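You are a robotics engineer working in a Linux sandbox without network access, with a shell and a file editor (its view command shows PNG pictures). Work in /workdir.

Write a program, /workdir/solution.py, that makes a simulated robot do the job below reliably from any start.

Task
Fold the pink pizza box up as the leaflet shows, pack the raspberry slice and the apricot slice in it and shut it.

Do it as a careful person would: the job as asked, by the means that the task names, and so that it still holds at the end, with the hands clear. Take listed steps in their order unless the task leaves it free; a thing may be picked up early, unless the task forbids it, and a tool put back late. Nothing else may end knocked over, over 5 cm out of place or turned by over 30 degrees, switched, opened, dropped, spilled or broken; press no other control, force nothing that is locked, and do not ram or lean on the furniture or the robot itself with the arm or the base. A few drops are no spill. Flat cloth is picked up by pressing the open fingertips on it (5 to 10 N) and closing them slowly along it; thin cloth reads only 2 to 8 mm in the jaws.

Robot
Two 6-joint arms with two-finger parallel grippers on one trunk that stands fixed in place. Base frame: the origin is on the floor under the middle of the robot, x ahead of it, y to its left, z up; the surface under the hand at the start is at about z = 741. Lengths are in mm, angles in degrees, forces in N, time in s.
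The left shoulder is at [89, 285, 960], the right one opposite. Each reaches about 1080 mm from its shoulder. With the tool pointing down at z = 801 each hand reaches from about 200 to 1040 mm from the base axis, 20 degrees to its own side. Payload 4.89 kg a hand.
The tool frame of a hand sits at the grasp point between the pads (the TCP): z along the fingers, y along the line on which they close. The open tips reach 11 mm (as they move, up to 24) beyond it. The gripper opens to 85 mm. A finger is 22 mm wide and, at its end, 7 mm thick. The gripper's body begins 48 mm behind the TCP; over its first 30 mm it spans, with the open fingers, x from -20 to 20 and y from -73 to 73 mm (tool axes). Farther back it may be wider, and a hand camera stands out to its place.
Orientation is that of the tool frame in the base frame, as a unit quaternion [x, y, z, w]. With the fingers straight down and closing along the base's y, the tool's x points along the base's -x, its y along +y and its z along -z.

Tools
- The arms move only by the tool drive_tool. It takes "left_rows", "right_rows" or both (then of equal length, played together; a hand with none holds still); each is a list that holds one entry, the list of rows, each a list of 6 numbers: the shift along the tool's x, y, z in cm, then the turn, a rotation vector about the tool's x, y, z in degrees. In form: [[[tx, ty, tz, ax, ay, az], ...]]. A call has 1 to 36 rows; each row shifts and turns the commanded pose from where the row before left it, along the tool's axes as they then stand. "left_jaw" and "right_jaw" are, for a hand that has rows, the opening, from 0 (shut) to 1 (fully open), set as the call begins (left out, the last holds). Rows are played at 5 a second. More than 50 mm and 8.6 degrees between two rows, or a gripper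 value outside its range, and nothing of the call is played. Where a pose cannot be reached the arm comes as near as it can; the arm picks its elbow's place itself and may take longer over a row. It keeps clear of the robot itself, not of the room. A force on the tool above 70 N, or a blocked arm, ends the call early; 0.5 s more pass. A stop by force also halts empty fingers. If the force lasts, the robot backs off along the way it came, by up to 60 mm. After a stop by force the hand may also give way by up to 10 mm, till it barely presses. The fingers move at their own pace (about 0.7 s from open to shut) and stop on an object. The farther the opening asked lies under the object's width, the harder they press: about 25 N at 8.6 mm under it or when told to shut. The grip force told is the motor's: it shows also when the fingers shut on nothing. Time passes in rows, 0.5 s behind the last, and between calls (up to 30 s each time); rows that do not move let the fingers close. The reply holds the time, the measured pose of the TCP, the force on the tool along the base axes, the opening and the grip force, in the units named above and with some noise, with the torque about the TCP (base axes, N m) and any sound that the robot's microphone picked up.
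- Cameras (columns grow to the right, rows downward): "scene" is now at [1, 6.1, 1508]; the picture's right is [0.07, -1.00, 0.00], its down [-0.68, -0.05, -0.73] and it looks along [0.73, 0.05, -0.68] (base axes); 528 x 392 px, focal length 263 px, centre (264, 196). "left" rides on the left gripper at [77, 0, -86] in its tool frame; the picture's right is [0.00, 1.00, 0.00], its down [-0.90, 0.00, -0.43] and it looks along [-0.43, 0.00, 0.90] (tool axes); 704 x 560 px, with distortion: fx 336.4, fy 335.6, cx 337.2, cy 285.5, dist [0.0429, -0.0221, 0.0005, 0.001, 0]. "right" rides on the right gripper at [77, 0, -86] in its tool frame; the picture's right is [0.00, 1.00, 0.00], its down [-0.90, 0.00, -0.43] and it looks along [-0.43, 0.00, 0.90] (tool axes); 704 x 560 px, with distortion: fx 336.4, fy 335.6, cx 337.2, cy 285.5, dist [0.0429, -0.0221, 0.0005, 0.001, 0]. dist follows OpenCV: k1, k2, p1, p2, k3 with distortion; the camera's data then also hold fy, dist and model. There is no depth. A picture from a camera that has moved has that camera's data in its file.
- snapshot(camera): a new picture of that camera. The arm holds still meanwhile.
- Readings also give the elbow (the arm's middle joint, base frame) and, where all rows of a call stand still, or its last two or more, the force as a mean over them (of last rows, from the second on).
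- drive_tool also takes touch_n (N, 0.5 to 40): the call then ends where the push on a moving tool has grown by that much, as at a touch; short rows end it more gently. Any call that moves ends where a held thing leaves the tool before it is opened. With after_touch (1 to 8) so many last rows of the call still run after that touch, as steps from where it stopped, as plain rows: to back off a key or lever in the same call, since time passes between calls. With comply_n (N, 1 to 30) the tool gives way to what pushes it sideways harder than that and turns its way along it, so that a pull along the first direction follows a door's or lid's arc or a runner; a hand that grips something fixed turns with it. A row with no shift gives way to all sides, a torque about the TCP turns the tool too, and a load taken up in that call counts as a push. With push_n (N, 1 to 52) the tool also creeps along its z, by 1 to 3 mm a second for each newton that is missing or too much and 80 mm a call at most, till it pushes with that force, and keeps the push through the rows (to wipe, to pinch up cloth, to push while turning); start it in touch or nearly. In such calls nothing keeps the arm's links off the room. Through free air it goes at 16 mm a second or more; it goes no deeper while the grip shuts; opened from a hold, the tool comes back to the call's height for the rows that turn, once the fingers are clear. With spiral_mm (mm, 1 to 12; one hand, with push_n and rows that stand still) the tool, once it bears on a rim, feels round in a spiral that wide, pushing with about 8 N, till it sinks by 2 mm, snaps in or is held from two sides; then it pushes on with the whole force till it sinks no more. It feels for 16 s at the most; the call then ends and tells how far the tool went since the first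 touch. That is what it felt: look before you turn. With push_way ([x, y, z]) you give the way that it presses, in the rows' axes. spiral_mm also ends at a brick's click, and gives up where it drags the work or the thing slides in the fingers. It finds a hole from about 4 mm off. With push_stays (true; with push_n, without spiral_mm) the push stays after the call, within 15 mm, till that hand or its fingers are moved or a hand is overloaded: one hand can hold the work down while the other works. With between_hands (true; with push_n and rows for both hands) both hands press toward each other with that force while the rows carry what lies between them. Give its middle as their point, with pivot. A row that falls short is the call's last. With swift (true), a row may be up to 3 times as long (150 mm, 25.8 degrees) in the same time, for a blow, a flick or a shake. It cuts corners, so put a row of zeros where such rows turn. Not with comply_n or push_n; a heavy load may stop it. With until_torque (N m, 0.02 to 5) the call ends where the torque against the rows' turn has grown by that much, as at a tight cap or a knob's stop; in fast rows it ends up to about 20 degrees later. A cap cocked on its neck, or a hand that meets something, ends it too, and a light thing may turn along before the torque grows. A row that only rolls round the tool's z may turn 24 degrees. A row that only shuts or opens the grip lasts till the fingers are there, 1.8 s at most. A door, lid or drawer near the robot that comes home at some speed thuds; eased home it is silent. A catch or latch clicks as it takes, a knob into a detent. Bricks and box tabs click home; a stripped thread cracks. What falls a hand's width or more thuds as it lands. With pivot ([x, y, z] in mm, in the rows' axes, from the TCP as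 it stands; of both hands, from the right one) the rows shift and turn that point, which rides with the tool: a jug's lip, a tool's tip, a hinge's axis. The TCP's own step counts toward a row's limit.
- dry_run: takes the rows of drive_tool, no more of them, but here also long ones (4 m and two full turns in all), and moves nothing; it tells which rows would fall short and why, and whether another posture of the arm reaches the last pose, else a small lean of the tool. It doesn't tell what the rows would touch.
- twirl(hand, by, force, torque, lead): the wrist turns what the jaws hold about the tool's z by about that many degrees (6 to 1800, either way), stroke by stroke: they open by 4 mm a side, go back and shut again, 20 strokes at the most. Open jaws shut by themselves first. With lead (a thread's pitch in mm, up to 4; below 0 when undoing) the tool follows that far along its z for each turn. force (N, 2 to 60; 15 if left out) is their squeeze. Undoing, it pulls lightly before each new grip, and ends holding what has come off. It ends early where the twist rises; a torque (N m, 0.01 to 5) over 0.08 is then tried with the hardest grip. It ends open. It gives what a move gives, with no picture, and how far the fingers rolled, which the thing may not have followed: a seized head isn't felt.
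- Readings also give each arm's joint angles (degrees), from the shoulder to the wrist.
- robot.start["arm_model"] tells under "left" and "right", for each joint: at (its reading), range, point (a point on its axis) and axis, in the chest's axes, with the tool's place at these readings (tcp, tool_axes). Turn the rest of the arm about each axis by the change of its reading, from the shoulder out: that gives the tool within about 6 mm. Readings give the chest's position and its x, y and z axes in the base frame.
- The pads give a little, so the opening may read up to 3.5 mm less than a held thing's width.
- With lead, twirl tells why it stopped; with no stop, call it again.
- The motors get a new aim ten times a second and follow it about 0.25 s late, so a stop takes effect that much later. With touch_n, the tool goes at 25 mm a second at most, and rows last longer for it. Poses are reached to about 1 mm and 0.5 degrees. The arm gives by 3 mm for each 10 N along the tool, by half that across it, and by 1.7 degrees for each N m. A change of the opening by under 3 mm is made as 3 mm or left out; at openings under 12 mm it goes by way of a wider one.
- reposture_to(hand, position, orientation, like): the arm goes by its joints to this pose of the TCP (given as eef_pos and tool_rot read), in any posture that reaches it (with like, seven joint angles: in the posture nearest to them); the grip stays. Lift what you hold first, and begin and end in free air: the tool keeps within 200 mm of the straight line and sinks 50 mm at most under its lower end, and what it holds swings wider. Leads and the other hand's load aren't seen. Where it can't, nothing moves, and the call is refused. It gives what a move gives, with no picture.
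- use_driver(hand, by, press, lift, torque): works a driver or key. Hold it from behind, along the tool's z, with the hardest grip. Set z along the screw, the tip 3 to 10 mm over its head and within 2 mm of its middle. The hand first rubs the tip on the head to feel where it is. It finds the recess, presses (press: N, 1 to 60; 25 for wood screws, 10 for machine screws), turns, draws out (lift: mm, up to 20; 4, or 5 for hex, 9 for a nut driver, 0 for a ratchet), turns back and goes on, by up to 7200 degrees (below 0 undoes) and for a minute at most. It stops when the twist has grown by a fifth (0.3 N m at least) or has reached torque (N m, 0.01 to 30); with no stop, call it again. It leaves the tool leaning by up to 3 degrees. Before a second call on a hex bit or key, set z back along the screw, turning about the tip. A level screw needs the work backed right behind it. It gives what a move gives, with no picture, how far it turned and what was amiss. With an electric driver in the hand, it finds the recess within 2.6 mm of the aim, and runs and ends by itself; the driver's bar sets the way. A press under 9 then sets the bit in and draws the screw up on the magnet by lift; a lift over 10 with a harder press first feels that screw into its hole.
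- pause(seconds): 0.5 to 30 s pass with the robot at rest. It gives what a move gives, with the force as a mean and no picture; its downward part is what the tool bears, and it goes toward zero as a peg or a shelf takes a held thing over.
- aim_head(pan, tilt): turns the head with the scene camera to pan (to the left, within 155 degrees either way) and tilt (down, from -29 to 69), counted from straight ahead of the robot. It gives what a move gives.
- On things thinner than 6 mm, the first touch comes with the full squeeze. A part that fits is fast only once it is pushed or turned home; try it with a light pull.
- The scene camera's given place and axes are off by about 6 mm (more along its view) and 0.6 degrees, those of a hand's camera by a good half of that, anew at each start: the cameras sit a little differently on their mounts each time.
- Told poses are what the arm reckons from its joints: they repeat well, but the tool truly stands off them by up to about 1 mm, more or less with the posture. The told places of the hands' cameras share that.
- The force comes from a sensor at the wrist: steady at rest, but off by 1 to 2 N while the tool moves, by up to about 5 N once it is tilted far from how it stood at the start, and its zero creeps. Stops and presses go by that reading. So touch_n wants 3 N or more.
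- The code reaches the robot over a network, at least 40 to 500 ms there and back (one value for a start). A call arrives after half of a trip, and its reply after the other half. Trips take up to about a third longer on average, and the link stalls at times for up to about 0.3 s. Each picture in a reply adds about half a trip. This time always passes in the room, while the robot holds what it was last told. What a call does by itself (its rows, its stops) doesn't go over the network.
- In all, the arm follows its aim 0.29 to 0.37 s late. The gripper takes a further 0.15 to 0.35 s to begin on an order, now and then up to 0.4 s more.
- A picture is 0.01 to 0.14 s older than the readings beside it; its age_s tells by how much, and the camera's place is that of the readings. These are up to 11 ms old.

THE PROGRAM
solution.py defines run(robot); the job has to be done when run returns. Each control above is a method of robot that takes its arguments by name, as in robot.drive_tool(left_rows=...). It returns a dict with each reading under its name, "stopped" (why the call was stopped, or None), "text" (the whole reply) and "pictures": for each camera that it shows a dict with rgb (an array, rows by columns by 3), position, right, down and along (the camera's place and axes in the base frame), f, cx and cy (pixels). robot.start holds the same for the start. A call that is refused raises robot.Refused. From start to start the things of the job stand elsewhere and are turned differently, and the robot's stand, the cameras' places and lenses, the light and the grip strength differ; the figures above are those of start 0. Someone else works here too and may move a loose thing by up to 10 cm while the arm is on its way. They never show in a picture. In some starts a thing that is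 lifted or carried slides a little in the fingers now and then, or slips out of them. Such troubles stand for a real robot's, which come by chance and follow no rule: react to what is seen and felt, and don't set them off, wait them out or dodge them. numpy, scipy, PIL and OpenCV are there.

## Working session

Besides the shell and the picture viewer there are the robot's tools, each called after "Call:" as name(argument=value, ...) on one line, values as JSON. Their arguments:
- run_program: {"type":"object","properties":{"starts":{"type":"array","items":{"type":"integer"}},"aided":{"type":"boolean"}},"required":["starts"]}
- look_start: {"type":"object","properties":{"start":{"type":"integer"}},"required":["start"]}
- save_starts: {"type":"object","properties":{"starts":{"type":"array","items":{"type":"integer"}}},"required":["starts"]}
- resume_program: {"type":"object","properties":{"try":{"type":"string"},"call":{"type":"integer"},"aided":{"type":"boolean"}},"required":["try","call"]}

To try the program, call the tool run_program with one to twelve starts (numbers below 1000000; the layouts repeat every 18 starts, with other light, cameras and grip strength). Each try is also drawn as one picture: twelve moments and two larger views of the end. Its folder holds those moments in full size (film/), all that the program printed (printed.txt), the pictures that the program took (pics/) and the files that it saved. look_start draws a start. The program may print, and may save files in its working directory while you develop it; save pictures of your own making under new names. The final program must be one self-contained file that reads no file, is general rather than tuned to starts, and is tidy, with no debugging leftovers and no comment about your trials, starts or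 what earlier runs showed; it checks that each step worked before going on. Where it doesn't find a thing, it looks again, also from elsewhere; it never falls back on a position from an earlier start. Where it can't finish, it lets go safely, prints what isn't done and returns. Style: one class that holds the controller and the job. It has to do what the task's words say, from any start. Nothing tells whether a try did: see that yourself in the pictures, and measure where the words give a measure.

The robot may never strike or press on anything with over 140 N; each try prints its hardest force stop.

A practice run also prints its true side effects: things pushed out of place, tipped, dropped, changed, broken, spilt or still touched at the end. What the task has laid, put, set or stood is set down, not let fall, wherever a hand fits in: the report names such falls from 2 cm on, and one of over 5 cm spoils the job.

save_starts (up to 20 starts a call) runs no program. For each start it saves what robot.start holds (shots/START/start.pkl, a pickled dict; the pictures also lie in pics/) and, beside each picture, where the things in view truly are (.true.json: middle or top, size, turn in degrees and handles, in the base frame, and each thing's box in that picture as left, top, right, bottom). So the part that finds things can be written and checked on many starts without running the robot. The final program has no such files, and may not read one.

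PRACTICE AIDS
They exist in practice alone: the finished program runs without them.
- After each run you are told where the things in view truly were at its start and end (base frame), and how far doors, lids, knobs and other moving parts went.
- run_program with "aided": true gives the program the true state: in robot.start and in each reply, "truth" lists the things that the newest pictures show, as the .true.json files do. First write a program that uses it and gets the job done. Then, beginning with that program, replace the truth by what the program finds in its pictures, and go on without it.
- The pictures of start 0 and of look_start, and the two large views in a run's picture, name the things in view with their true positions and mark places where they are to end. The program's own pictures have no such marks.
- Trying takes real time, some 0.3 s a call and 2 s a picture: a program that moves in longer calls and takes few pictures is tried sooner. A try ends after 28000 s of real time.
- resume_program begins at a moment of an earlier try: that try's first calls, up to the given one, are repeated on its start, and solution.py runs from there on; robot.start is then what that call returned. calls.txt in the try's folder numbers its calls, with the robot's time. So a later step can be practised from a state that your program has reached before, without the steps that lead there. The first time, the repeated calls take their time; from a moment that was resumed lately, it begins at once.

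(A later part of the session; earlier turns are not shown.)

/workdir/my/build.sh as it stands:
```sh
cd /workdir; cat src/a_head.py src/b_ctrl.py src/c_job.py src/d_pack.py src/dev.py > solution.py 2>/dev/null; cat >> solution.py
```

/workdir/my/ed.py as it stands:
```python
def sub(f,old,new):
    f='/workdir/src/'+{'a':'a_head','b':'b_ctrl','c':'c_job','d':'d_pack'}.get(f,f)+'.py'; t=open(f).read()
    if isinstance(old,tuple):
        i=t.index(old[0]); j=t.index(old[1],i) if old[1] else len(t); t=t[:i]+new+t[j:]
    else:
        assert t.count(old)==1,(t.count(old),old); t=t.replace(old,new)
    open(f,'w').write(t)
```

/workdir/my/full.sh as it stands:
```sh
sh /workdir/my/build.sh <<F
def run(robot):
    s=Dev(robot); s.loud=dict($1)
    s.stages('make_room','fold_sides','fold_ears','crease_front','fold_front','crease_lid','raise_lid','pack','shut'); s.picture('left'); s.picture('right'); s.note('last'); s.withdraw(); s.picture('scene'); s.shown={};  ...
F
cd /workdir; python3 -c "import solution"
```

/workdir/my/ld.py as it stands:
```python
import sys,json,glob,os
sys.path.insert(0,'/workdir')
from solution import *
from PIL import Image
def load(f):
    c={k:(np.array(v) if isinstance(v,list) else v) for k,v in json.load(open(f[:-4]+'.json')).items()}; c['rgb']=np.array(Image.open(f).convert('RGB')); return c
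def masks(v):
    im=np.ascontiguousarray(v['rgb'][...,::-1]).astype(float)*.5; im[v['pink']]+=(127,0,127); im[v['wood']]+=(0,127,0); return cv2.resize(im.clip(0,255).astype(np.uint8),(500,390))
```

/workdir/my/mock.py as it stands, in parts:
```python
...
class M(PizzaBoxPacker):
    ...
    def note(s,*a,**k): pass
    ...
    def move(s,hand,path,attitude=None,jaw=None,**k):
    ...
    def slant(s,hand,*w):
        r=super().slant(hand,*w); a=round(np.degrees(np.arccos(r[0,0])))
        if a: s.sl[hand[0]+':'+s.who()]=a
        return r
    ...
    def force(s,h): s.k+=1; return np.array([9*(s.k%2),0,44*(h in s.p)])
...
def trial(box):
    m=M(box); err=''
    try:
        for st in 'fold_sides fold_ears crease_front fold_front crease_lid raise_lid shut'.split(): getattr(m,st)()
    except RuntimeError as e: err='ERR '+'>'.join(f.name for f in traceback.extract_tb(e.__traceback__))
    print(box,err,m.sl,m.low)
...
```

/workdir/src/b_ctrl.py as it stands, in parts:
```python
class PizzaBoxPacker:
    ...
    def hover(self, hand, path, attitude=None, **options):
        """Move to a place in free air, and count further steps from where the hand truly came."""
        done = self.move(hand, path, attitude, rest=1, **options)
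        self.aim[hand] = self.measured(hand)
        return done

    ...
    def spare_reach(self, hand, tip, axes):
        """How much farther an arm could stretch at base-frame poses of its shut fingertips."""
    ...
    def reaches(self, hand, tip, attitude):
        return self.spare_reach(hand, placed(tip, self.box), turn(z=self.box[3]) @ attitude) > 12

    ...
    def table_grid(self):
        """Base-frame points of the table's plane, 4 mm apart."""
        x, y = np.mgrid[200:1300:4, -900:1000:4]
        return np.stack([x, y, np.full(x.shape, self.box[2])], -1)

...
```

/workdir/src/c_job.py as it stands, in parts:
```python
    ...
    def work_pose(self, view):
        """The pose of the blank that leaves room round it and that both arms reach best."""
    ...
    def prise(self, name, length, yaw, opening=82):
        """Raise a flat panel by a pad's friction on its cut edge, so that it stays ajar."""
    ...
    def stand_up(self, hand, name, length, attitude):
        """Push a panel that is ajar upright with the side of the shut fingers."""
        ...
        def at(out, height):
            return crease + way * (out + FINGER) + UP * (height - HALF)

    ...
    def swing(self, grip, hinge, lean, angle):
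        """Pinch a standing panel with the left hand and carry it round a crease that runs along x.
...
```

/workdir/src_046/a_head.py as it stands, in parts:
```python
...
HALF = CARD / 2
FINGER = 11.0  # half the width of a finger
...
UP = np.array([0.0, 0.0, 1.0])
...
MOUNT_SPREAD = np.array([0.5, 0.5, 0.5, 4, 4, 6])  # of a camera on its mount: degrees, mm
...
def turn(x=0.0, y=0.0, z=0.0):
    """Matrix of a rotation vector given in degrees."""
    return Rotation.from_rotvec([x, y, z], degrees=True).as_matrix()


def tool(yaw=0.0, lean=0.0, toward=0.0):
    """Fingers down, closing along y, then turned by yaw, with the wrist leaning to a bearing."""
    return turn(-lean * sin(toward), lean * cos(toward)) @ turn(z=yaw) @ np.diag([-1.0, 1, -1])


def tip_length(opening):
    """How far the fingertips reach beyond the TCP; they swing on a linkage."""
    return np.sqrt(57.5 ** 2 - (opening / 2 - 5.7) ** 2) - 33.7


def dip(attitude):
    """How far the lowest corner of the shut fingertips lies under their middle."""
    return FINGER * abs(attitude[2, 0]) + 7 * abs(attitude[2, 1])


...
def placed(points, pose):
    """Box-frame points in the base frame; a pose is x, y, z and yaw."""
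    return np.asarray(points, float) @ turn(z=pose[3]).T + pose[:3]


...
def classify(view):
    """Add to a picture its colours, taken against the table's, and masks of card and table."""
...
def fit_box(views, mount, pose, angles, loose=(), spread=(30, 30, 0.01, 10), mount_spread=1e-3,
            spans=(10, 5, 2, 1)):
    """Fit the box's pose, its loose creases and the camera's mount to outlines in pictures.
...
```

Call:
look_start(start=117)

```text
clock: 0.0
left_eef_pos: [547.8, 117.7, 1039.2]
left_tool_rot: [0.0, 1.0, 0.0, 0.0]
left_force: [0.0, 0.0, 0.0]
left_torque: [0.0, 0.0, 0.0]
left_grip_width: 85.3
left_gripper_force: 0.0
left_joint angles: [18.3, 10.6, 0.0, 93.7, 104.3, 90.0, 18.2]
left_elbow: [132.1, 389.0, 1378.0]
right_eef_pos: [714.7, -313.6, 962.1]
right_tool_rot: [-0.001, 1.0, 0.001, 0.0]
right_force: [0.0, 0.0, 0.0]
right_torque: [0.0, 0.0, 0.0]
right_grip_width: 85.3
right_gripper_force: 0.1
right_joint angles: [-2.4, 25.5, 0.0, 85.3, 110.9, 89.9, -2.5]
right_elbow: [243.0, -420.9, 1344.1]
chest position: [0.0, 0.2, 959.9]
chest axes: [[1.0, -0.0001, 0.0], [0.0001, 1.0, 0.0], [0.0, 0.0, 1.0]]
head pan, tilt: [-6.4, 41.5]
pictures: runs/050_start117/pics/000_scene.png, runs/050_start117/pics/000_right.png, runs/050_start117/pics/000_left.png
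```

```bash
cd /workdir && ls runs/046_start117 runs/046_start117/pics | head -60; python3 -c "
import cv2
a=cv2.imread('runs/050_start117/pics/000_scene.png'); import glob
fs=sorted(glob.glob('runs/046_start117/pics/*scene.png')); print(fs)
b=cv2.imread(fs[-1]); 
import numpy as np
cv2.imwrite('pics/t117.png',np.hstack([cv2.resize(x,(792,588),interpolation=cv2.INTER_CUBIC) for x in (a,b)]))"
```

```text
runs/046_start117:
calls.txt
film
film.png
pics
printed.txt
solution.py

runs/046_start117/pics:
000_left.json
000_left.png
000_right.json
000_right.png
000_scene.json
000_scene.png
006_scene.json
006_scene.png
008_left.json
008_left.png
011_left.json
011_left.png
014_left.json
014_left.png
016_left.json
016_left.png
019_left.json
019_left.png
023_scene.json
023_scene.png
026_left.json
026_left.png
035_left.json
035_left.png
046_left.json
046_left.png
050_right.json
050_right.png
052_right.json
052_right.png
055_right.json
055_right.png
059_left.json
059_left.png
064_left.json
064_left.png
084_left.json
084_left.png
090_left.json
090_left.png
096_left.json
096_left.png
['runs/046_start117/pics/000_scene.png', 'runs/046_start117/pics/006_scene.png', 'runs/046_start117/pics/023_scene.png']
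```

View /workdir/pics/t117.png

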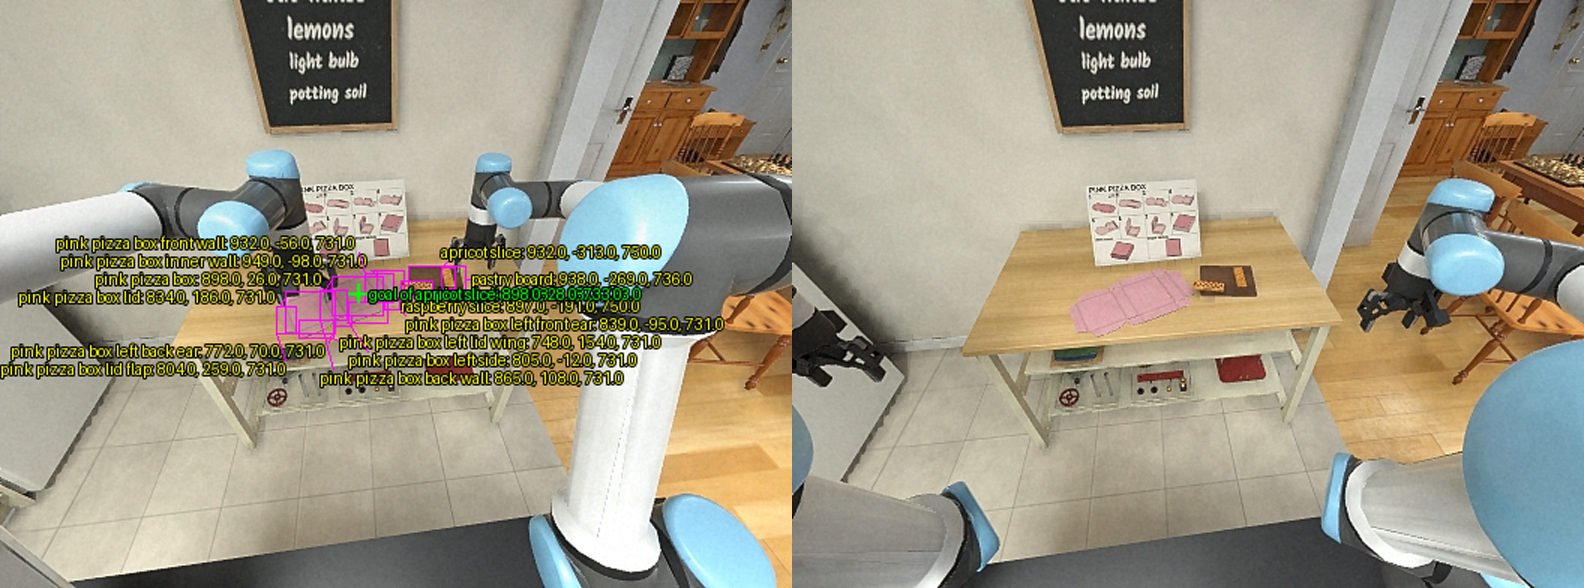

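```bash
cd /workdir && cat runs/046_start117/printed.txt; tail -32 runs/046_start117/calls.txt | cut -c1-150; cat > my/t5.py <<'E'
from mock import *
from ld import load
v=classify(load('/workdir/runs/046_start117/pics/006_scene.png'))
m=M([898,26,729.5,22])
mount,_,_,share=fit_box([v],np.zeros(6),m.box,m.angles,(),[0.1]*4,2*MOUNT_SPREAD,(20,10,5)); print(mount,share)
m.mount['scene']=mount
g=m.work_pose(v); print(g,np.round(m.plan[0]),round(m.plan[1],1)); trial(g.round(1))
room=m.plan[2]; G=m.table_grid()
for y in range(-300,600,100):
    j=(y+900)//4; i=np.where(room[:,j]>0)[0]; print(y,G[i[0],j,0] if len(i) else None,G[i[-1],j,0] if len(i) else None)
E
cd my && python3 t5.py
```

```text
Stopped: the left arm was held up (out of reach). Not done: raising the sides, turning the ears in, raising the front wall, locking the front wall, creasing the lid's wings and flap, raising the back wall, packing the slices, shutting the lid.
58 122.5 s drive_tool
59 127.0 s drive_tool
60 130.3 s drive_tool
61 134.6 s drive_tool
62 137.1 s drive_tool
63 139.2 s drive_tool
64 139.4 s snapshot
65 142.2 s drive_tool
66 146.9 s drive_tool
67 149.4 s drive_tool
68 151.5 s drive_tool
69 151.7 s snapshot
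70 154.5 s drive_tool
71 159.2 s drive_tool
72 161.7 s drive_tool
73 163.8 s drive_tool
74 164.0 s snapshot
75 169.0 s drive_tool
76 170.5 s drive_tool
77 172.8 s drive_tool
78 174.5 s drive_tool
79 176.0 s drive_tool
80 178.4 s drive_tool
81 180.1 s drive_tool
82 183.8 s drive_tool
83 185.7 s drive_tool
84 187.2 s drive_tool
85 189.1 s drive_tool
86 190.9 s drive_tool
87 195.4 s drive_tool
88 197.7 s drive_tool
89 202.4 s drive_tool
[-0.36834497  0.49487179  0.2464799  -1.11317262 -7.75186254  5.33189139] 0.9880382775119617
[838.  141.  729.5   4. ] [-20.  21. -16.  86.] 4.2
[838.  141.  729.5   4. ]  {'l:fold_ears>fold_ear': 28, 'r:fold_front>roll_front': 10, 'r:fold_front>pinch_front': 10, 'r:fold_front': 10, 'r:crease_lid>hold_down': 22, 'r:shut>lower_lid': 10} {'l:fold_sides>fold_up>stand_up': -24, 'l:crease_front>straighten_sides': -4}
-300 676.0 1288.0
-200 680.0 1124.0
-100 676.0 1092.0
0 684.0 1084.0
100 676.0 1088.0
200 688.0 1080.0
300 684.0 1288.0
400 684.0 1288.0
500 684.0 1288.0
```

```bash
cd /workdir/my && python3 - <<'E'
from ed import sub
sub('c','''        foot = crease + way * FINGER + UP * (7 * abs(attitude[2, 1]) - HALF)''','''        foot = crease + way * FINGER + UP * (dip(attitude) - HALF)''')
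sub('c','''        self.prise(name, length, -90)
        self.stand_up("left", name, length, tool())''','''        outside = self.slant("left", (at(length + 5, 0), tool()), (at(length + 5, 60), tool())) @ tool()
        self.prise(name, length, -90)
        self.stand_up("left", name, length, outside)''')
sub('c','''[at(20, 70), at(20, level)], tool())''','''[at(20, 70), at(20, level)], outside)''')
sub('c','''        attitude, ears = tool(0, 28, -90), ["far front ear", "near front ear"]
        if not self.reaches("right", (133, -82, 65), turn(y=-20) @ attitude):
''','''        attitude, steeper, ears = tool(0, 28, -90), tool(0, 15, -90), ["far front ear", "near front ear"]
        right, left = (self.reaches(hand, (133, -82, 65), turn(y=-20) @ lean)
                       for hand, lean in (("right", attitude), ("left", steeper)))
        if left and not right:
''')
sub('c','''ears.pop(0), tool(0, 15, -90))''','''ears.pop(0), steeper)''')
sub('c',('''            self.hover("left", [beside + 45 * UP] * 3''','''    def swing('''),'''            attitude = self.slant("left", (beside + 45 * UP, tool())) @ tool()
            self.hover("left", [beside + 45 * UP] * 3 + [beside], attitude, jaw=0)
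            self.move("left", [(sign * (79 + FINGER), 20, 28)], tool(), step=6, rest=2)
            self.note("nudge", self.force("left"), truth=True)
            self.move("left", [beside, beside + 45 * UP], attitude, step=15)

''')
E
cat ed.py; grep -n "def straighten_sides" -A14 ../src/c_job.py; sh full.sh ""; python3 t5.py; python3 mock.py "[(839,135,729,3),(845,100,729,3),(850,150,729,0),(860,150,729,5),(614,343,740,4.7)]"
```

```text
def sub(f,old,new):
    f='/workdir/src/'+{'a':'a_head','b':'b_ctrl','c':'c_job','d':'d_pack'}.get(f,f)+'.py'; t=open(f).read()
    if isinstance(old,tuple):
        i=t.index(old[0]); j=t.index(old[1],i) if old[1] else len(t); t=t[:i]+new+t[j:]
    else:
        assert t.count(old)==1,(t.count(old),old); t=t.replace(old,new)
    open(f,'w').write(t)
260:    def straighten_sides(self):
261-        """Nudge the sides in, so that their ears lie low enough for the front wall to close over them."""
262-        for sign in (1, -1):
263-            beside = np.array([sign * 112, 20, 28])
264-            attitude = self.slant("left", (beside + 45 * UP, tool())) @ tool()
265-            self.hover("left", [beside + 45 * UP] * 3 + [beside], attitude, jaw=0)
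266-            self.move("left", [(sign * (79 + FINGER), 20, 28)], tool(), step=6, rest=2)
267-            self.note("nudge", self.force("left"), truth=True)
268-            self.move("left", [beside, beside + 45 * UP], attitude, step=15)
269-
270-    def swing(self, grip, hinge, lean, angle):
271-        """Pinch a standing panel with the left hand and carry it round a crease that runs along x.
272-
273-        Gives the way that the hand went, or None if the card is no longer between its fingers.
274-        """
[-0.36834497  0.49487179  0.2464799  -1.11317262 -7.75186254  5.33189139] 0.9880382775119617
[838.  141.  729.5   4. ] [-20.  21. -16.  86.] 4.2
[838.  141.  729.5   4. ]  {'l:fold_sides>fold_up': 10, 'r:fold_ears>fold_ear': 24, 'l:crease_front>straighten_sides': 4, 'r:fold_front>roll_front': 10, 'r:fold_front>pinch_front': 10, 'r:fold_front': 10, 'r:crease_lid>hold_down': 22, 'r:shut>lower_lid': 10} {}
-300 676.0 1288.0
-200 680.0 1124.0
-100 676.0 1092.0
0 684.0 1084.0
100 676.0 1088.0
200 688.0 1080.0
300 684.0 1288.0
400 684.0 1288.0
500 684.0 1288.0
(839, 135, 729, 3)  {'l:fold_sides>fold_up': 10, 'r:fold_ears>fold_ear': 22, 'l:crease_front>straighten_sides': 6, 'r:fold_front>roll_front': 8, 'r:fold_front>pinch_front': 8, 'r:fold_front': 8, 'r:crease_lid>hold_down': 20, 'r:shut>lower_lid': 8} {}
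(845, 100, 729, 3)  {'l:fold_sides>fold_up': 14, 'l:fold_ears>fold_ear': 4, 'r:fold_ears>fold_ear': 20, 'l:crease_front>straighten_sides': 8, 'r:fold_front>roll_front': 6, 'r:fold_front>pinch_front': 6, 'r:fold_front': 6, 'r:crease_lid>hold_down': 12, 'r:shut>lower_lid': 6} {'l:fold_sides>fold_up>prise': -10, 'l:fold_sides>fold_up': -1, 'l:crease_front>straighten_sides': 2}
(850, 150, 729, 0)  {'l:fold_sides>fold_up': 12, 'l:fold_ears>fold_ear': 4, 'r:fold_ears>fold_ear': 24, 'l:crease_front>straighten_sides': 8, 'r:fold_front>roll_front': 14, 'r:fold_front>pinch_front': 14, 'r:fold_front': 14, 'SLIDE': 1, 'r:crease_lid>hold_down': 26, 'r:shut>lower_lid': 4} {'l:fold_sides>fold_up>prise': -3}
(860, 150, 729, 5)  {'l:fold_sides>fold_up': 14, 'l:fold_ears>fold_ear': 4, 'r:fold_ears>fold_ear': 34, 'l:crease_front>straighten_sides': 8, 'r:fold_front>roll_front': 16, 'r:fold_front>pinch_front': 16, 'r:fold_front': 16, 'SLIDE': 1, 'r:crease_lid>hold_down': 26, 'r:shut>lower_lid': 4} {'l:fold_sides>fold_up>prise': -8, 'l:fold_sides>fold_up': 1, 'l:crease_front>straighten_sides': 4}
(614, 343, 740, 4.7)  {'r:fold_front>roll_front': 4, 'r:fold_front>pinch_front': 4, 'r:fold_front': 4, 'r:crease_lid>hold_down': 24, 'r:shut>lower_lid': 4} {}
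```

```bash
cd /workdir/my && python3 - <<'E'
from ed import sub
sub('c','''            score = (np.minimum(left, 35) + 3 * np.minimum(left, 15) + 3 * np.minimum(right, 15)
                     + 0.7 * np.minimum(upright, 20) + 5 * np.minimum(slanted, 20)
''','''            score = (np.minimum(left, 35) + 3 * np.minimum(left, 15) + 3 * np.minimum(side, -15)
                     + 3 * np.minimum(right, 15) + 0.7 * np.minimum(upright, 20) + 5 * np.minimum(slanted, 20)
''')
E
sh full.sh ""; python3 t5.py | head -3
python3 - <<'E'
from mock import *
m=M([838,141,729.5,4])
for b in ([838,141,729.5,4],[838,156,729.5,4],[843,160,729.5,4],[833,150,729.5,4]):
    m.box=np.array(b,float)
    f=lambda t,a,o=0: round(m.spare_reach('left',placed(np.array(t)+a[:,2]*(23.5-tip_length(o)),m.box),turn(z=b[3])@a))
    print(b,f((138,25,0),tool()),[f((86,25,z),tool(-90,3.1,0),82) for z in (0,70)],[f((94.5,25,z),tool()) for z in (0,70)])
E
```

```text
[-0.36834497  0.49487179  0.2464799  -1.11317262 -7.75186254  5.33189139] 0.9880382775119617
[838.  141.  729.5   4. ] [-20.  21. -16.  86.] 4.2
[838.  141.  729.5   4. ]  {'l:fold_sides>fold_up': 10, 'r:fold_ears>fold_ear': 24, 'l:crease_front>straighten_sides': 4, 'r:fold_front>roll_front': 10, 'r:fold_front>pinch_front': 10, 'r:fold_front': 10, 'r:crease_lid>hold_down': 22, 'r:shut>lower_lid': 10} {}
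[838, 141, 729.5, 4] -20 [16, 11] [21, 15]
[838, 156, 729.5, 4] -17 [20, 15] [25, 19]
[843, 160, 729.5, 4] -21 [16, 11] [21, 15]
[833, 150, 729.5, 4] -13 [23, 18] [28, 22]
```

```bash
cd /workdir/my && python3 - <<'E'
from ed import sub
sub('c','''            score = (np.minimum(left, 35) + 3 * np.minimum(left, 15) + 3 * np.minimum(side, -15)
                     + 3 * np.minimum(right, 15) + 0.7 * np.minimum(upright, 20) + 5 * np.minimum(slanted, 20)
''','''            score = (np.minimum(left, 35) + 3 * np.minimum(left, 15) + 3 * np.minimum(right, 15)
                     + 0.7 * np.minimum(upright, 20) + 5 * np.minimum(slanted, 20)
''')
E
sh full.sh ""; cat sm.py
```

```text
import sys,re
# compact digest of logs: python3 my/sm.py RUNPREFIX [stage...]
import glob
for f in sorted(glob.glob(f'/workdir/runs/{sys.argv[1]}*/log.txt'),key=lambda f:int(re.search(r'start(\d+)',f)[1])):
    T={}; st=None; out={}; cnt={}
    def close():
        keys={'fold_sides':'nS fS','fold_ears':'nS fS nB fB nF fF','crease_front':'nS fS front','fold_front':'nS fS top','crease_lid':'nW fW flap','raise_lid':'back lid nW','pack':'','shut':'back lid flap nW fW','make_room':''}[st].split()
        out[st]=' '.join(f'{k}{v}' for k,v in cnt.items())+' '+'/'.join(f'{T.get(k,0):.0f}' for k in keys)
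    extra=''; lo=1
    for l in open(f):
        if l.startswith('=='):
            if st: close()
            st=l.split()[1]; cnt={}
            if st=='end': st=None; extra+=' OK '+l.split()[2]
            continue
        if l.startswith('FAILED'): close(); st=None; extra+=' '+l.strip()[:130]
        T.update({k:float(v) for k,v in re.findall(r'(\w+)=(-?[\d.]+)',l)})
        w=l.split()
        if len(w)>1 and w[1] in('prise','over','ear','swung','pinch','seat','choice','put','rock25'): cnt[w[1][:2]]=cnt.get(w[1][:2],0)+1
        if len(w)>4 and w[2]=='look': lo=min(lo,float(w[4]))
    print(re.search(r'start(\d+)',f)[1]+':',' |'.join(out.values()),'| share',lo,extra)
```

Call:
run_program(starts=[117,125,1017], aided=true)

```text
start 117: the program ran to its end; ended at 935 s after 433 calls; force stops 0; side effects: none; picture: runs/051_start117/film.png
truly, at the start (base frame, mm): pink pizza box middle [898.0, 26.0, 731.0], turned 22.0 degrees; raspberry slice middle [897.0, -191.0, 750.0], turned 75.0 degrees; pink pizza box inside top [898.0, 28.0, 733.0], turned 22.0 degrees; apricot slice middle [932.0, -313.0, 750.0], turned -5.0 degrees; pastry board middle [938.0, -269.0, 736.0], turned -98.0 degrees; pink pizza box left front ear middle [839.0, -95.0, 731.0], turned to -0.0 degrees (shut 90.0, open 0.0); pink pizza box left lid wing middle [748.0, 154.0, 731.0], turned to 0.0 degrees (shut 90.0, open 0.0); pink pizza box left back ear middle [772.0, 70.0, 731.0], turned to 0.0 degrees (shut 90.0, open 0.0); pink pizza box left side middle [805.0, -12.0, 731.0], turned to 0.0 degrees (shut 90.0, open 0.0); pink pizza box inner wall middle [949.0, -98.0, 731.0], turned to 0.0 degrees (shut 90.0, open 0.0); pink pizza box wall top middle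 [940.0, -77.0, 731.0], turned to 0.0 degrees (shut 90.0, open 0.0); pink pizza box front wall middle [932.0, -56.0, 731.0], turned to -0.0 degrees (shut 90.0, open 0.0); pink pizza box lid flap middle [804.0, 259.0, 731.0], turned to 0.0 degrees (shut 90.0, open 0.0); pink pizza box lid middle [834.0, 186.0, 731.0], turned to 0.0 degrees (shut 90.0, open 0.0); pink pizza box back wall middle [865.0, 108.0, 731.0], turned to -0.0 degrees (shut 90.0, open 0.0)
truly, at the end (base frame, mm): pink pizza box middle [838.0, 133.0, 731.0], turned 0.0 degrees
truly, parts that move: pink pizza box left front ear turns from 90 (shut) to 0 (open) degrees: -0 at the start, -78.7 to 167.9 on the way, 89.5 at the end; pink pizza box left lid wing turns from 90 (shut) to 0 (open) degrees: 0 at the start, 0 to 160.6 on the way, 89.2 at the end; pink pizza box left back ear turns from 90 (shut) to 0 (open) degrees: 0 at the start, -78.7 to 149 on the way, 89.3 at the end; pink pizza box left side turns from 90 (shut) to 0 (open) degrees: 0 at the start, 0 to 160.7 on the way, 88.8 at the end; pink pizza box inner wall turns from 90 (shut) to 0 (open) degrees: 0 at the start, 0 to 108.6 on the way, 97.4 at the end; pink pizza box wall top turns from 90 (shut) to 0 (open) degrees: 0 at the start, 0 to 98.3 on the way, 81.4 at the end; pink pizza box front wall turns from 90 (shut) to 0 (open) degrees: -0 at the start, -0.1 to 90.7 on the way, 89.3 at the end; pink pizza box lid flap turns from 90 (shut) to 0 (open) degrees: 0 at the start, 0 to 99.3 on the way, 86.3 at the end

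start 125: the program ran to its end; ended at 786 s after 361 calls; force stops 0; side effects: none; picture: runs/051_start125/film.png
truly, at the start (base frame, mm): pink pizza box middle [752.0, 263.0, 738.0], turned 19.0 degrees; raspberry slice middle [828.0, -128.0, 754.0], turned -173.0 degrees; pink pizza box inside top [751.0, 265.0, 740.0], turned 19.0 degrees; apricot slice middle [823.0, -62.0, 757.0], turned 18.0 degrees; pink pizza box back wall middle [722.0, 347.0, 738.0], turned to -0.0 degrees (shut 90.0, open 0.0); pink pizza box lid middle [694.0, 425.0, 738.0], turned to 0.0 degrees (shut 90.0, open 0.0); pink pizza box right back ear middle [817.0, 380.0, 738.0], turned to 0.0 degrees (shut 90.0, open 0.0); pink pizza box left back ear middle [627.0, 312.0, 738.0], turned to 0.0 degrees (shut 90.0, open 0.0); pink pizza box right lid wing middle [779.0, 458.0, 738.0], turned to 0.0 degrees (shut 90.0, open 0.0); pink pizza box left lid wing middle [607.0, 397.0, 738.0], turned to 0.0 degrees (shut 90.0, open 0.0); pink pizza box right side middle [847.0, 297.0, 738.0], turned to 0.0 degrees (shut 90.0, open 0.0); pink pizza box left side middle [656.0, 229.0, 738.0], turned to 0.0 degrees (shut 90.0, open 0.0); pink pizza box lid flap middle [668.0, 500.0, 738.0], turned to 0.0 degrees (shut 90.0, open 0.0); pink pizza box front wall middle [781.0, 179.0, 738.0], turned to -0.0 degrees (shut 90.0, open 0.0); pink pizza box wall top middle [789.0, 158.0, 738.0], turned to 0.0 degrees (shut 90.0, open 0.0); pink pizza box right front ear middle [877.0, 212.0, 738.0], turned to -0.0 degrees (shut 90.0, open 0.0)
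truly, at the end (base frame, mm): pink pizza box middle [696.0, 252.0, 738.0], turned 4.0 degrees; pink pizza box left back ear middle [632.0, 314.0, 758.0], turned to 89.3 degrees (shut 90.0, open 0.0); pink pizza box back wall middle [691.0, 322.0, 758.0], turned to 86.7 degrees (shut 90.0, open 0.0); pink pizza box left lid wing middle [619.0, 251.0, 763.0], turned to 89.0 degrees (shut 90.0, open 0.0); pink pizza box left side middle [615.0, 246.0, 758.0], turned to 88.9 degrees (shut 90.0, open 0.0)
truly, parts that move: pink pizza box back wall turns from 90 (shut) to 0 (open) degrees: -0 at the start, -0.3 to 90.7 on the way, 86.7 at the end; pink pizza box lid turns from 90 (shut) to 0 (open) degrees: 0 at the start, -1.4 to 92.9 on the way, 92.9 at the end; pink pizza box right back ear turns from 90 (shut) to 0 (open) degrees: 0 at the start, -77.9 to 150.3 on the way, 89.3 at the end; pink pizza box left back ear turns from 90 (shut) to 0 (open) degrees: 0 at the start, -78.9 to 150 on the way, 89.3 at the end; pink pizza box right lid wing turns from 90 (shut) to 0 (open) degrees: 0 at the start, 0 to 160.7 on the way, 89.2 at the end; pink pizza box left lid wing turns from 90 (shut) to 0 (open) degrees: 0 at the start, 0 to 161.8 on the way, 89 at the end; pink pizza box right side turns from 90 (shut) to 0 (open) degrees: 0 at the start, 0 to 160.4 on the way, 88.9 at the end; pink pizza box left side turns from 90 (shut) to 0 (open) degrees: 0 at the start, 0 to 160.9 on the way, 88.9 at the end

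start 1017: the program ran to its end; ended at 756 s after 357 calls; force stops 0; side effects: none; picture: runs/051_start1017/film.png
truly, at the start (base frame, mm): pink pizza box middle [898.0, 26.0, 741.0], turned 22.0 degrees; raspberry slice middle [897.0, -191.0, 760.0], turned 75.0 degrees; pink pizza box inside top [898.0, 28.0, 743.0], turned 22.0 degrees; apricot slice middle [932.0, -313.0, 760.0], turned -5.0 degrees; pink pizza box left lid wing middle [748.0, 154.0, 741.0], turned to 0.0 degrees (shut 90.0, open 0.0); pink pizza box lid flap middle [804.0, 259.0, 741.0], turned to 0.0 degrees (shut 90.0, open 0.0); pink pizza box lid middle [834.0, 186.0, 741.0], turned to 0.0 degrees (shut 90.0, open 0.0); pink pizza box left back ear middle [772.0, 70.0, 741.0], turned to 0.0 degrees (shut 90.0, open 0.0); pink pizza box back wall middle [865.0, 109.0, 741.0], turned to -0.0 degrees (shut 90.0, open 0.0); pink pizza box right lid wing middle [918.0, 223.0, 741.0], turned to 0.0 degrees (shut 90.0, open 0.0); pink pizza box left side middle [805.0, -12.0, 741.0], turned to 0.0 degrees (shut 90.0, open 0.0); pink pizza box right back ear middle [959.0, 146.0, 741.0], turned to 0.0 degrees (shut 90.0, open 0.0); pink pizza box left front ear middle [839.0, -95.0, 741.0], turned to -0.0 degrees (shut 90.0, open 0.0); pink pizza box right side middle [992.0, 64.0, 741.0], turned to 0.0 degrees (shut 90.0, open 0.0); pink pizza box front wall middle [932.0, -56.0, 741.0], turned to -0.0 degrees (shut 90.0, open 0.0)
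truly, at the end (base frame, mm): pink pizza box middle [835.0, 130.0, 741.0], turned 1.0 degrees
truly, parts that move: pink pizza box left lid wing turns from 90 (shut) to 0 (open) degrees: 0 at the start, 0 to 159.3 on the way, 88 at the end; pink pizza box lid flap turns from 90 (shut) to 0 (open) degrees: 0 at the start, 0 to 105.1 on the way, 86.2 at the end; pink pizza box lid turns from 90 (shut) to 0 (open) degrees: 0 at the start, -1.4 to 92.9 on the way, 92.9 at the end; pink pizza box left back ear turns from 90 (shut) to 0 (open) degrees: 0 at the start, -78.4 to 149.9 on the way, 89.3 at the end; pink pizza box back wall turns from 90 (shut) to 0 (open) degrees: -0 at the start, -0.3 to 90.7 on the way, 86.7 at the end; pink pizza box right lid wing turns from 90 (shut) to 0 (open) degrees: 0 at the start, 0 to 161.2 on the way, 89 at the end; pink pizza box left side turns from 90 (shut) to 0 (open) degrees: 0 at the start, 0 to 160.5 on the way, 88.9 at the end; pink pizza box right back ear turns from 90 (shut) to 0 (open) degrees: 0 at the start, -76.4 to 150.7 on the way, 89.3 at the end
```

```bash
cd /workdir && python3 my/sm.py 051; grep -hE "TIGHT|HARD|LOST|EVENT|FAILED|calibrate|scene" runs/051_start*/log.txt | cut -c1-170; echo; sed -n '/== fold_sides/,/== pack/p' runs/051_start117/log.txt | grep -vE " feel | hold | close | bend " | cut -c1-150 | head -130
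```

```text
117:   |pr2 ov6 93/92 |ea4 89/84/79/80/89/88 |sw1 90/92/22 |pi8 se1 90/92/81 |pr3 ov4 90/90/44 |sw1 42/11/90 |ch4 pu4  |ro1 87/93/86/90/90 | share 0.86  OK 921.2
125:   |pr2 ov5 90/92 |ea4 87/87/79/80/88/89 |sw1 90/92/22 |pi2 se1 90/92/85 |pr3 ov4 91/90/45 |sw1 42/11/89 |ch3 pu2  |ro1 87/93/86/89/90 | share 0.93  OK 772.4
1017:   |pr2 ov6 92/92 |ea4 88/84/79/79/88/86 |sw1 90/91/22 |pi4 se1 90/91/85 |pr3 ov4 88/90/45 |sw1 42/11/88 |ch2 pu2  |ro1 87/93/86/88/90 | share 0.92  OK 743.6
27.2 v7 calibrate left 0.97 [898.7 25.9 740.3 22] [-0.2 0.26 0.2 -1 1.6 -7.8] | OFF=[-2.8 -1.4 -2.1]
33.5  scene 0.99 [-0.2 0.24 -0.1 -3.3 -3.6 3.7]  
55.3  EVENT left stopped in row 3 (left hand): the held thing left the tool;  False False  
68.5  EVENT left stopped in row 3 (left hand): the held thing left the tool;  False False  
83.8 v13 calibrate right 0.96 [838.8 129.7 740.2 0.59] [0.07 0.29 0.37 1.6 -3.2 4.8]  
152.8  TIGHT left -1 ['prise:728', 'hover:442']
157.7  TIGHT left 5.3 ['prise:730', 'feel:711']
159.1  TIGHT left 5.6 ['prise:730', 'feel:714']
161.3  TIGHT left 5.5 ['prise:731', 'feel:711']
168.7  TIGHT left 3.6 ['fold_up:770', 'prise:740']
728  EVENT left stopped in row 3 (left hand): the held thing left the tool;  False False  
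30.1 v7 calibrate left 0.98 [899 26.2 730.9 22] [-0.2 0.55 0.23 -0.7 -0 -2.1] | OFF=[1.5 -9.1 -0.6]
36.7  scene 0.99 [-0.3 0.54 0.22 -2.4 -9.2 5.3]  
89.2 v13 calibrate right 0.97 [839.8 136.4 730.4 0.74] [0.21 0.1 -0.1 2.4 -0.1 -0.3]  
162  TIGHT left 0.48 ['prise:728', 'hover:442']
167.3  TIGHT left 6 ['prise:730', 'feel:711']
180.4  TIGHT left 4.6 ['fold_up:770', 'prise:740']
394.8  EVENT right stopped in row 7 (right hand): the held thing left the tool; False True  
28.5 v7 calibrate left 0.98 [751.9 263.4 737 19.5] [0.21 0.01 0.04 0.14 3.4 -2.9]  
33.9  scene 1 [-1.5 0.32 -0.7 2.5 1.8 -14]  
51.1  EVENT left stopped in row 3 (left hand): the held thing left the tool;  False False  
82.5 v13 calibrate right 0.97 [699 251.1 737.3 4.6] [-0.2 0.06 0.21 -2.5 -1.6 -1.4]  
377.2  EVENT right stopped in row 5 (right hand): the held thing left the tool; False True  
386.8  HARD right [-8.2 -4 32.1] ['fold_front:935', 'pinch_front:920']

== fold_sides 89.2
94.7 v14 look left 0.92 [0.33 -0.3 -0.1] []  
100.7 v15 look left 0.98 [0.03 0.33 -0] []  
119.2  prise near side 12.6  
128.4  stand near side [-3.6 -1.5 0.8]  
132.7  over near side [-0.2 -0.2 14.4]  
137.4 v16 look left 0.99 [2.1 -0.8 -0.9] [84.2 -38.1 -36.2] | nS=83.9 nB=-36.6 nF=-36.6
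145.2  over near side [-7 1.6 15.3]  
149.7 v17 look left 1 [-0 0.17 -0] [90.2 -42.6 -40.5] | nS=90.2 nB=-40.6 nF=-40.6
157.4  over near side [-5.7 -0.8 13.9]  
162 v18 look left 0.98 [-0 0.2 -0] [93.5 -46.8 -42.2] | nS=92.9 nB=-42.2 nF=-42.2
162  TIGHT left 0.48 ['prise:728', 'hover:442']
167.3  TIGHT left 6 ['prise:730', 'feel:711']
180.4  TIGHT left 4.6 ['fold_up:770', 'prise:740']
182.2  prise far side 9.2  
191.5  stand far side [3.7 -0.7 3.6]  
195.9  over far side [-3.8 0.18 15]  
200.3 v19 look left 1 [-1.9 0.3 0.71] [81.8 -35 -33.6] | fS=82.1 fB=-34 fF=-34
207.6  over far side [-3.2 0.82 14.7]  
212 v20 look left 0.99 [-0 -0.2 0] [88.4 -39.2 -36.6] | fS=88.8 fB=-38.1 fF=-38.1
219.3  over far side [-4 1.3 13.7]  
223.7 v21 look left 0.94 [0.09 -0.2 0.01] [91.4 -41.3 -37.5] | fS=91.9 fB=-40 fF=-40
== fold_ears 223.7
231.6  ear far back ear [-0.7 0 0.6]  
235.5 v22 look left 0.97 [-0 0.33 -0] [93 86.8] | fS=87.2 fB=79.5
235.5  gauge 80  
243.7  ear near back ear [0.3 0.1 0.7]  
247.8 v23 look left 0.98 [0.09 -0 -0] [89.2 87.2] | nS=88.8 nB=78.8
247.8  gauge 80  
258.3 v24 look right 0.99 [-1.4 0.16 0.01] [88.7 87.8]  
264.3 v25 look right 0.99 [0.28 -0 -0.1] [88.7 87.8]  
272.2  ear far front ear [-0.9 2.8 3.9]  
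276.4 v26 look right 0.97 [0.09 -0.2 -0.1] [88.8 84.8] | fS=83.8 fF=87.5
276.4  gauge 88  
284.3  ear near front ear [0.71 1.9 4.3]  
288.4 v27 look right 0.97 [0.22 0.1 -0.1] [88.3 84.9] | nF=89.4
288.4  gauge 90  
== crease_front 290.9
298.9 v28 look left 1 [-0.4 -0.4 -0.1] [89.1 84.8]  
304.9 v29 look left 1 [0.26 0.27 0.06] [89.4 84.9]  
310.6  nudge [6.9 -0.9 0]  
317.9  nudge [-10.5 1.5 3.3]  
329  grip 2.9 [-0.2 -1.1 1.1] 23.2  
334.5  swung True [-1 1.4 -0.2] 2.9 None  
340.5  down [-1.7 -1 6.7]  
349.4 v30 look left 1 [1.2 1.4 0.07] [22.9 91.1 92] | nS=90 fS=91.7 front=22.5
== fold_front 349.4
357.4 v31 look right 0.99 [-0.3 0.94 0.1] [22.6 90 92.7]  
363.5 v32 look right 0.98 [0.35 0.08 -0.1] [22.5 89.8 92.8]  
371.9  stand front [-0.6 -0.8 -0.6]  
377.2  roll [1 4.6 5.1]  
379.9  rolled  
394.8  EVENT right stopped in row 7 (right hand): the held thing left the tool; False True  
403.6  pinch 0 [0.61 -61.8 17.7] [-2.2 -1.9 5.8] 19.1 26.6 43.3 7.9  
405.7  pinch 2 [0.71 -62.4 17.6] [1.3 4.1 2.2] 18.8 25.6 43.7 7.9  
407.8  pinch 4 [0.77 -62.7 17.7] [0.91 3.8 0] 18.3 24.5 44 7.9  
409.9  pinch 6 [0.21 -62.9 19.2] [3.5 4.8 0.1] 17.7 22.3 44.2 8  
411.9  pinch 8 [0.27 -63.3 20.5] [2.3 4.8 0.1] 16.5 20.1 44.6 8.1  
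414  pinch 10 [0.37 -63.6 21.7] [2.4 5.2 -0.9] 15.9 18.2 45.1 8.2  
416.1  pinch 12 [0.18 -64 24.5] [1.7 4.4 -0.4] 13.6 27.3 45.5 8.2  
418.2  pinch 14 [0.08 -65 25.8] [3.8 1.5 -1.2] 10.4 27.3 44.6 8.3  
419.6  centred [0.27 -65.3 24.7] [2.5 5.3 -3.1] 9.9  
422.9  seat [0.2 -66.7 17.7] [-6.5 -2.6 22.2] 9.6 0  
426.9  opened  
433.6  press [-3.2 0.81 17.8] True  
436.9 v33 look right 0.96 [1.1 -0.7 -0.3] [] | fF=89.5 front=89.3 top=81.4 inner=97.5
== crease_lid 439.4
448.9 v34 look left 0.99 [-1.3 -0.5 -0.2] []  
455.1 v35 look left 1 [-0.7 0.09 -0.2] []  
473.1  prise near wing 14.5  
482.4  stand near wing [-4 0.46 2.3]  
486.1  over near wing [2.1 0.82 4.1]  
490.4 v36 look left 1 [-0.1 -0.3 -0.2] [86.8] | nW=85.1
497.5  over near wing [1.8 1.2 4.3]  
501.9 v37 look left 1 [0.32 0.09 0.03] [91.2] | nW=89.9
521.9  prise far wing 10.5  
531.1  stand far wing [4.5 -0.5 2.6]  
534.8  over far wing [-1.1 -1 4.4]  
539 v38 look left 0.99 [-0.5 0.47 0.34] [85.3] | OFF=[0.57 0.39 0.39] fW=84.9
545.9  over far wing [-1.6 -0.7 4.3]  
550 v39 look left 1 [-0.2 0.08 -0] [90.7] | fW=90.1
568.4  prise flap 12.6  
577.7  stand flap [-0.7 3.8 2.2]  
583.2 v40 look left 1 [0.12 -0.1 -0.1] [45.8] | flap=44.5
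== raise_lid 585.9
590.5 v41 look left 0.99 [-1.3 -0.3 0.29] []  
596.5 v42 look left 0.99 [0.05 0.23 -0] []  
604.2  grip 3.2 [-1.2 0.2 1.6] 23.4  
610.5  swung True [-1.6 2.3 -3] 2.9 None  
618.7 v43 look left 0.99 [0.99 0.29 -0.1] [16.1] | OFF=[-1.1 0.12 0.32] nS=88.3 fS=88.4 back=17.6 lid=-1.4
630  ramp [-0.3 1.2 1.6]  
637.6 v44 look left 0.88 [0.05 -0.1 0.07] [41.7 10.6] | nB=83.5 fB=83.5 back=41.7 lid=10.9
== pack 640.3
```

```bash
cd /workdir && sed -n '/== pack/,/== shut/p' runs/051_start117/log.txt | cut -c1-170; echo; sed -n '/== pack/,/== shut/p' runs/051_start125/log.txt | cut -c1-170;  grep -h -A12 goal runs/051_start1017/log.txt | cut -c1-150;  grep -h -A8 goal runs/051_start117/log.txt | cut -c1-150
```

```text
== pack 640.3
649.6 v45 look right 0.89 [-0.9 0.44 0.04] [] | OFF=[-0.3 -1.2 0.21]
649.6  slices  
652.8  slices [60.9 -328.3 19 76 -1.5 -3.4] [97.3 -452.6 17.3 175.5 0.11 -0]  
652.8  choice right 20  
661.5  close 0.92 [-1.6 -0.1 1.8] [59.3 -328.4 20.8] [75.1 0.6 -0.8]  
666  down [-0.3 1.7 3.1]  
672.8  grip 32.7 32.8 0.7 [-0 1.7 3]  
676.9  grip 32 31.9 1 [-0 1.4 2.9]  
682.1  held 0.83 [-1.6 -119.1 61.6] [0.27 -0.4 1.1] 1.3  
683.8  unmoved 0.98 [-0.1 -0.3 -0 0.09]  
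687.1  unmoved 1 [0.17 0.48 -0 -0]  
690.3  put [0.99 1.6 -0.1] 1.5  
696.5 v52 look right 0.89 [0.38 -0.5 0.18] []  
696.5  slices [0.11 27.6 10 0.33 1.3 -1.2]  
699.7  slices [95.4 -452.1 17.7 175.3 0.04 -0.2]  
699.7  choice right 10  
707.7  close 0.93 [-2.6 2.2 4.1] [92.7 -449.9 21.8] [-4.7 1.7 -0.2]  
712.2  down [0.2 0.9 0.1]  
718.8  grip 32.7 33.6 0.9 [0.1 0.9 0]  
725.2  held 0.89 [-0.7 -119.6 55.7] [0.04 0.2 -0.1] 0.5  
726.9  unmoved 0.9 [-0.5 -0.1 -0 -0.1]  
729.6  unmoved 0.49 [-0.1 1.1 -0 -0.1]  
735.9 v59 look left 0.89 [0.43 -0.6 -0.3] []  
747.6  put [0.59 1 -0.1] 0  
753.7 v60 look right 0.88 [-0.7 0.77 0.32] []  
753.7  slices [0.31 27.6 9.7 0.34 1.2 -1.3]  
756.9  slices [-1.1 -116.8 5.1 0.12 -0.1 0.81]  
756.9  choice right 10  
764.9  close 0.94 [-0.6 -2 3.8] [-1.7 -118.8 8.8] [-0.1 1.3 0.01]  
769.1  down [0.7 1.3 0.6]  
776  grip 32.7 33.6 1.1 [0.5 1 0.6]  
779.4  held 0.89 [0.74 -119.4 58.6] [0.01 -1.1 -0.1] 0.8  
781.1  unmoved 0.94 [-0.3 -0.3 -0 -0]  
783.7  unmoved 0.55 [-0 0.47 -0 -0.1]  
790 v67 look left 0.92 [0.57 -0.9 -0.3] []  
801.8  put [0.39 1.1 0.3] 0  
808.1 v68 look right 0.87 [-0.5 0.99 0.29] []  
808.1  slices [0.18 27.7 10.1 0.38 1.3 -1.1]  
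811.5  slices [-0.2 -117.4 4.6 -0.7 -0.4 1.5]  
811.5  choice right 10  
819.5  close 0.94 [-0.6 -2.2 4.5] [-0.8 -119.7 9.1] [-0.7 1.3 0.04]  
823.8  down [0.2 1 0.5]  
830.2  grip 32.7 33.1 0.3 [0.5 1.4 0.2]  
834.8  grip 32 31.3 2.2 [0.5 1 0.7]  
838.1  held 0.88 [-0.7 -118.8 61.4] [0.05 -0.3 -0] 1.7  
839.9  unmoved 0.88 [-0.5 -0.2 -0 -0]  
842.5  unmoved 0.47 [0.12 0.26 -0 -0.1]  
848.8 v75 look left 0.94 [0.57 -0.7 -0.2] []  
860.5  put [-0 0.8 2.4] 1.8  
866.8 v76 look right 0.86 [-0.4 0.6 0.24] []  
866.8  slices [1.7 -25.8 9.8 -0.3 1.3 -0.3] [0.06 27.6 10.2 0.37 1.3 -1.2]  
== shut 866.8

== pack 602.5
610.9 v44 look right 0.99 [-0.3 -0.5 -0.3] []  
610.9  slices  
613.9  slices [104.5 -324.4 23 12.6 2.3 -1.2] [103.5 -389.1 21.5 1.2 5.2 18]  
613.9  choice right 15  
620.9  close 0.94 [1.1 -0.4 -1.7] [105.6 -324.8 21.3] [13.2 1.1 -0.2]  
625.2  down [-0.8 -1 0]  
631.5  grip 32.7 32.8 0.8 [-0.7 -1 0]  
635.6  grip 32 32.5 1.3 [-0.6 -1 0.1]  
640.8  held 0.87 [-0.4 -119.8 59.9] [-0.3 -1 0.81] 1.1  
642.4  unmoved 1 [-0.4 0.14 -0 0.13]  
645.5  unmoved 0.94 [0.36 0.22 -0 -0]  
648.8  put [-0.4 -0.9 -0.4] 1.2  
655 v51 look right 0.98 [-0.6 -0.1 -0.1] []  
655  slices [3.5 27.3 9.2 0.13 0.93 -0.6]  
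658.1  slices [104.7 -388.8 21.3 1.4 5.2 18]  
658.1  choice right 0  
665.5  close 0.38  
674 v55 look right 0.98 [0.36 0.05 0.03] []  
674  slices [3.3 27.3 9.7 0.17 1.1 -0.7]  
677.1  slices [49.2 -429.3 6.2 14.2 0.51 -2.5]  
677.1  choice right 5  
684.8  close 0.96 [-0.6 1.9 3] [48.5 -427.4 9.2] [14.5 1.3 -0.7]  
688.9  down [-0.5 -0.7 -0.5]  
695.5  grip 32.7 33.5 0.5 [-1.1 -0.9 -1.4]  
699.9  grip 32 31.5 2.4 [-1.1 -0.8 -0.7]  
706.2  held 0.94 [-2.8 -119.2 60.5] [0.16 -0.4 1.3] 2  
707.8  unmoved 0.97 [0.82 0.27 -0 0.06]  
710.3  unmoved 0.95 [0.97 0.24 -0 0.23]  
713.6  put [-0.8 -1.1 2.2] 2.3  
719.8 v62 look right 0.99 [-0.1 -0.1 -0] []  
719.8  slices [-0.8 -26.5 12.7 0.11 2.8 0.47] [3.5 27.3 9.1 0.13 0.95 -0.7]  
== shut 719.8
33.5  goal [838.7 135.9 740.3 0.98] [[-26.3 20.7 -13 86.2] 5.7]  
38.5 v8 look left 0.93 [0.05 0.09 0.01] [] | OFF=[-0.7 0.28 0]
44.7  feel 7 [-0.3 -0.1 -5.4] [-0.9 -0.6 3]  
55.3  EVENT left stopped in row 3 (left hand): the held thing left the tool;  False False  
58.5 v9 look left 0.96 [-57.7 89.8 -20.9] []  
65.2  feel 7 [0.68 -0.1 -5.1] [-2.1 0.54 3.8]  
68.5  EVENT left stopped in row 3 (left hand): the held thing left the tool;  False False  
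71.5 v10 look left 0.93 [-2 14.1 -0.3] []  
83.8 v13 calibrate right 0.96 [838.8 129.7 740.2 0.59] [0.07 0.29 0.37 1.6 -3.2 4.8]  
== fold_sides 83.8
88.4 v14 look left 0.92 [0.26 0.21 0.19] []  
94 v15 look left 0.93 [0.07 0.17 0.01] []  
94  hold right [-0.4 -0.4 -1.1] [-1.6 -3 41.2]  
36.7  goal [839 141.2 730.9 1] [[-24.8 16.1 -15.6 83.3] 5.8]  
41.7 v8 look left 0.95 [-0.3 0.47 0.01] [] | OFF=[-0.9 -0.4 -0]
48.7  feel 7 [0.57 -0.4 -5.7] [-0.5 0.19 2.9]  
62.2 v9 look left 0.98 [-56.8 94.2 -21] []  
69.5  feel 7 [0.01 0.4 -5.3] [0.6 -0.1 3.1]  
75.5 v10 look left 0.95 [-1.7 14.9 -0.3] []  
89.2 v13 calibrate right 0.97 [839.8 136.4 730.4 0.74] [0.21 0.1 -0.1 2.4 -0.1 -0.3]  
== fold_sides 89.2
94.7 v14 look left 0.92 [0.33 -0.3 -0.1] []  
```

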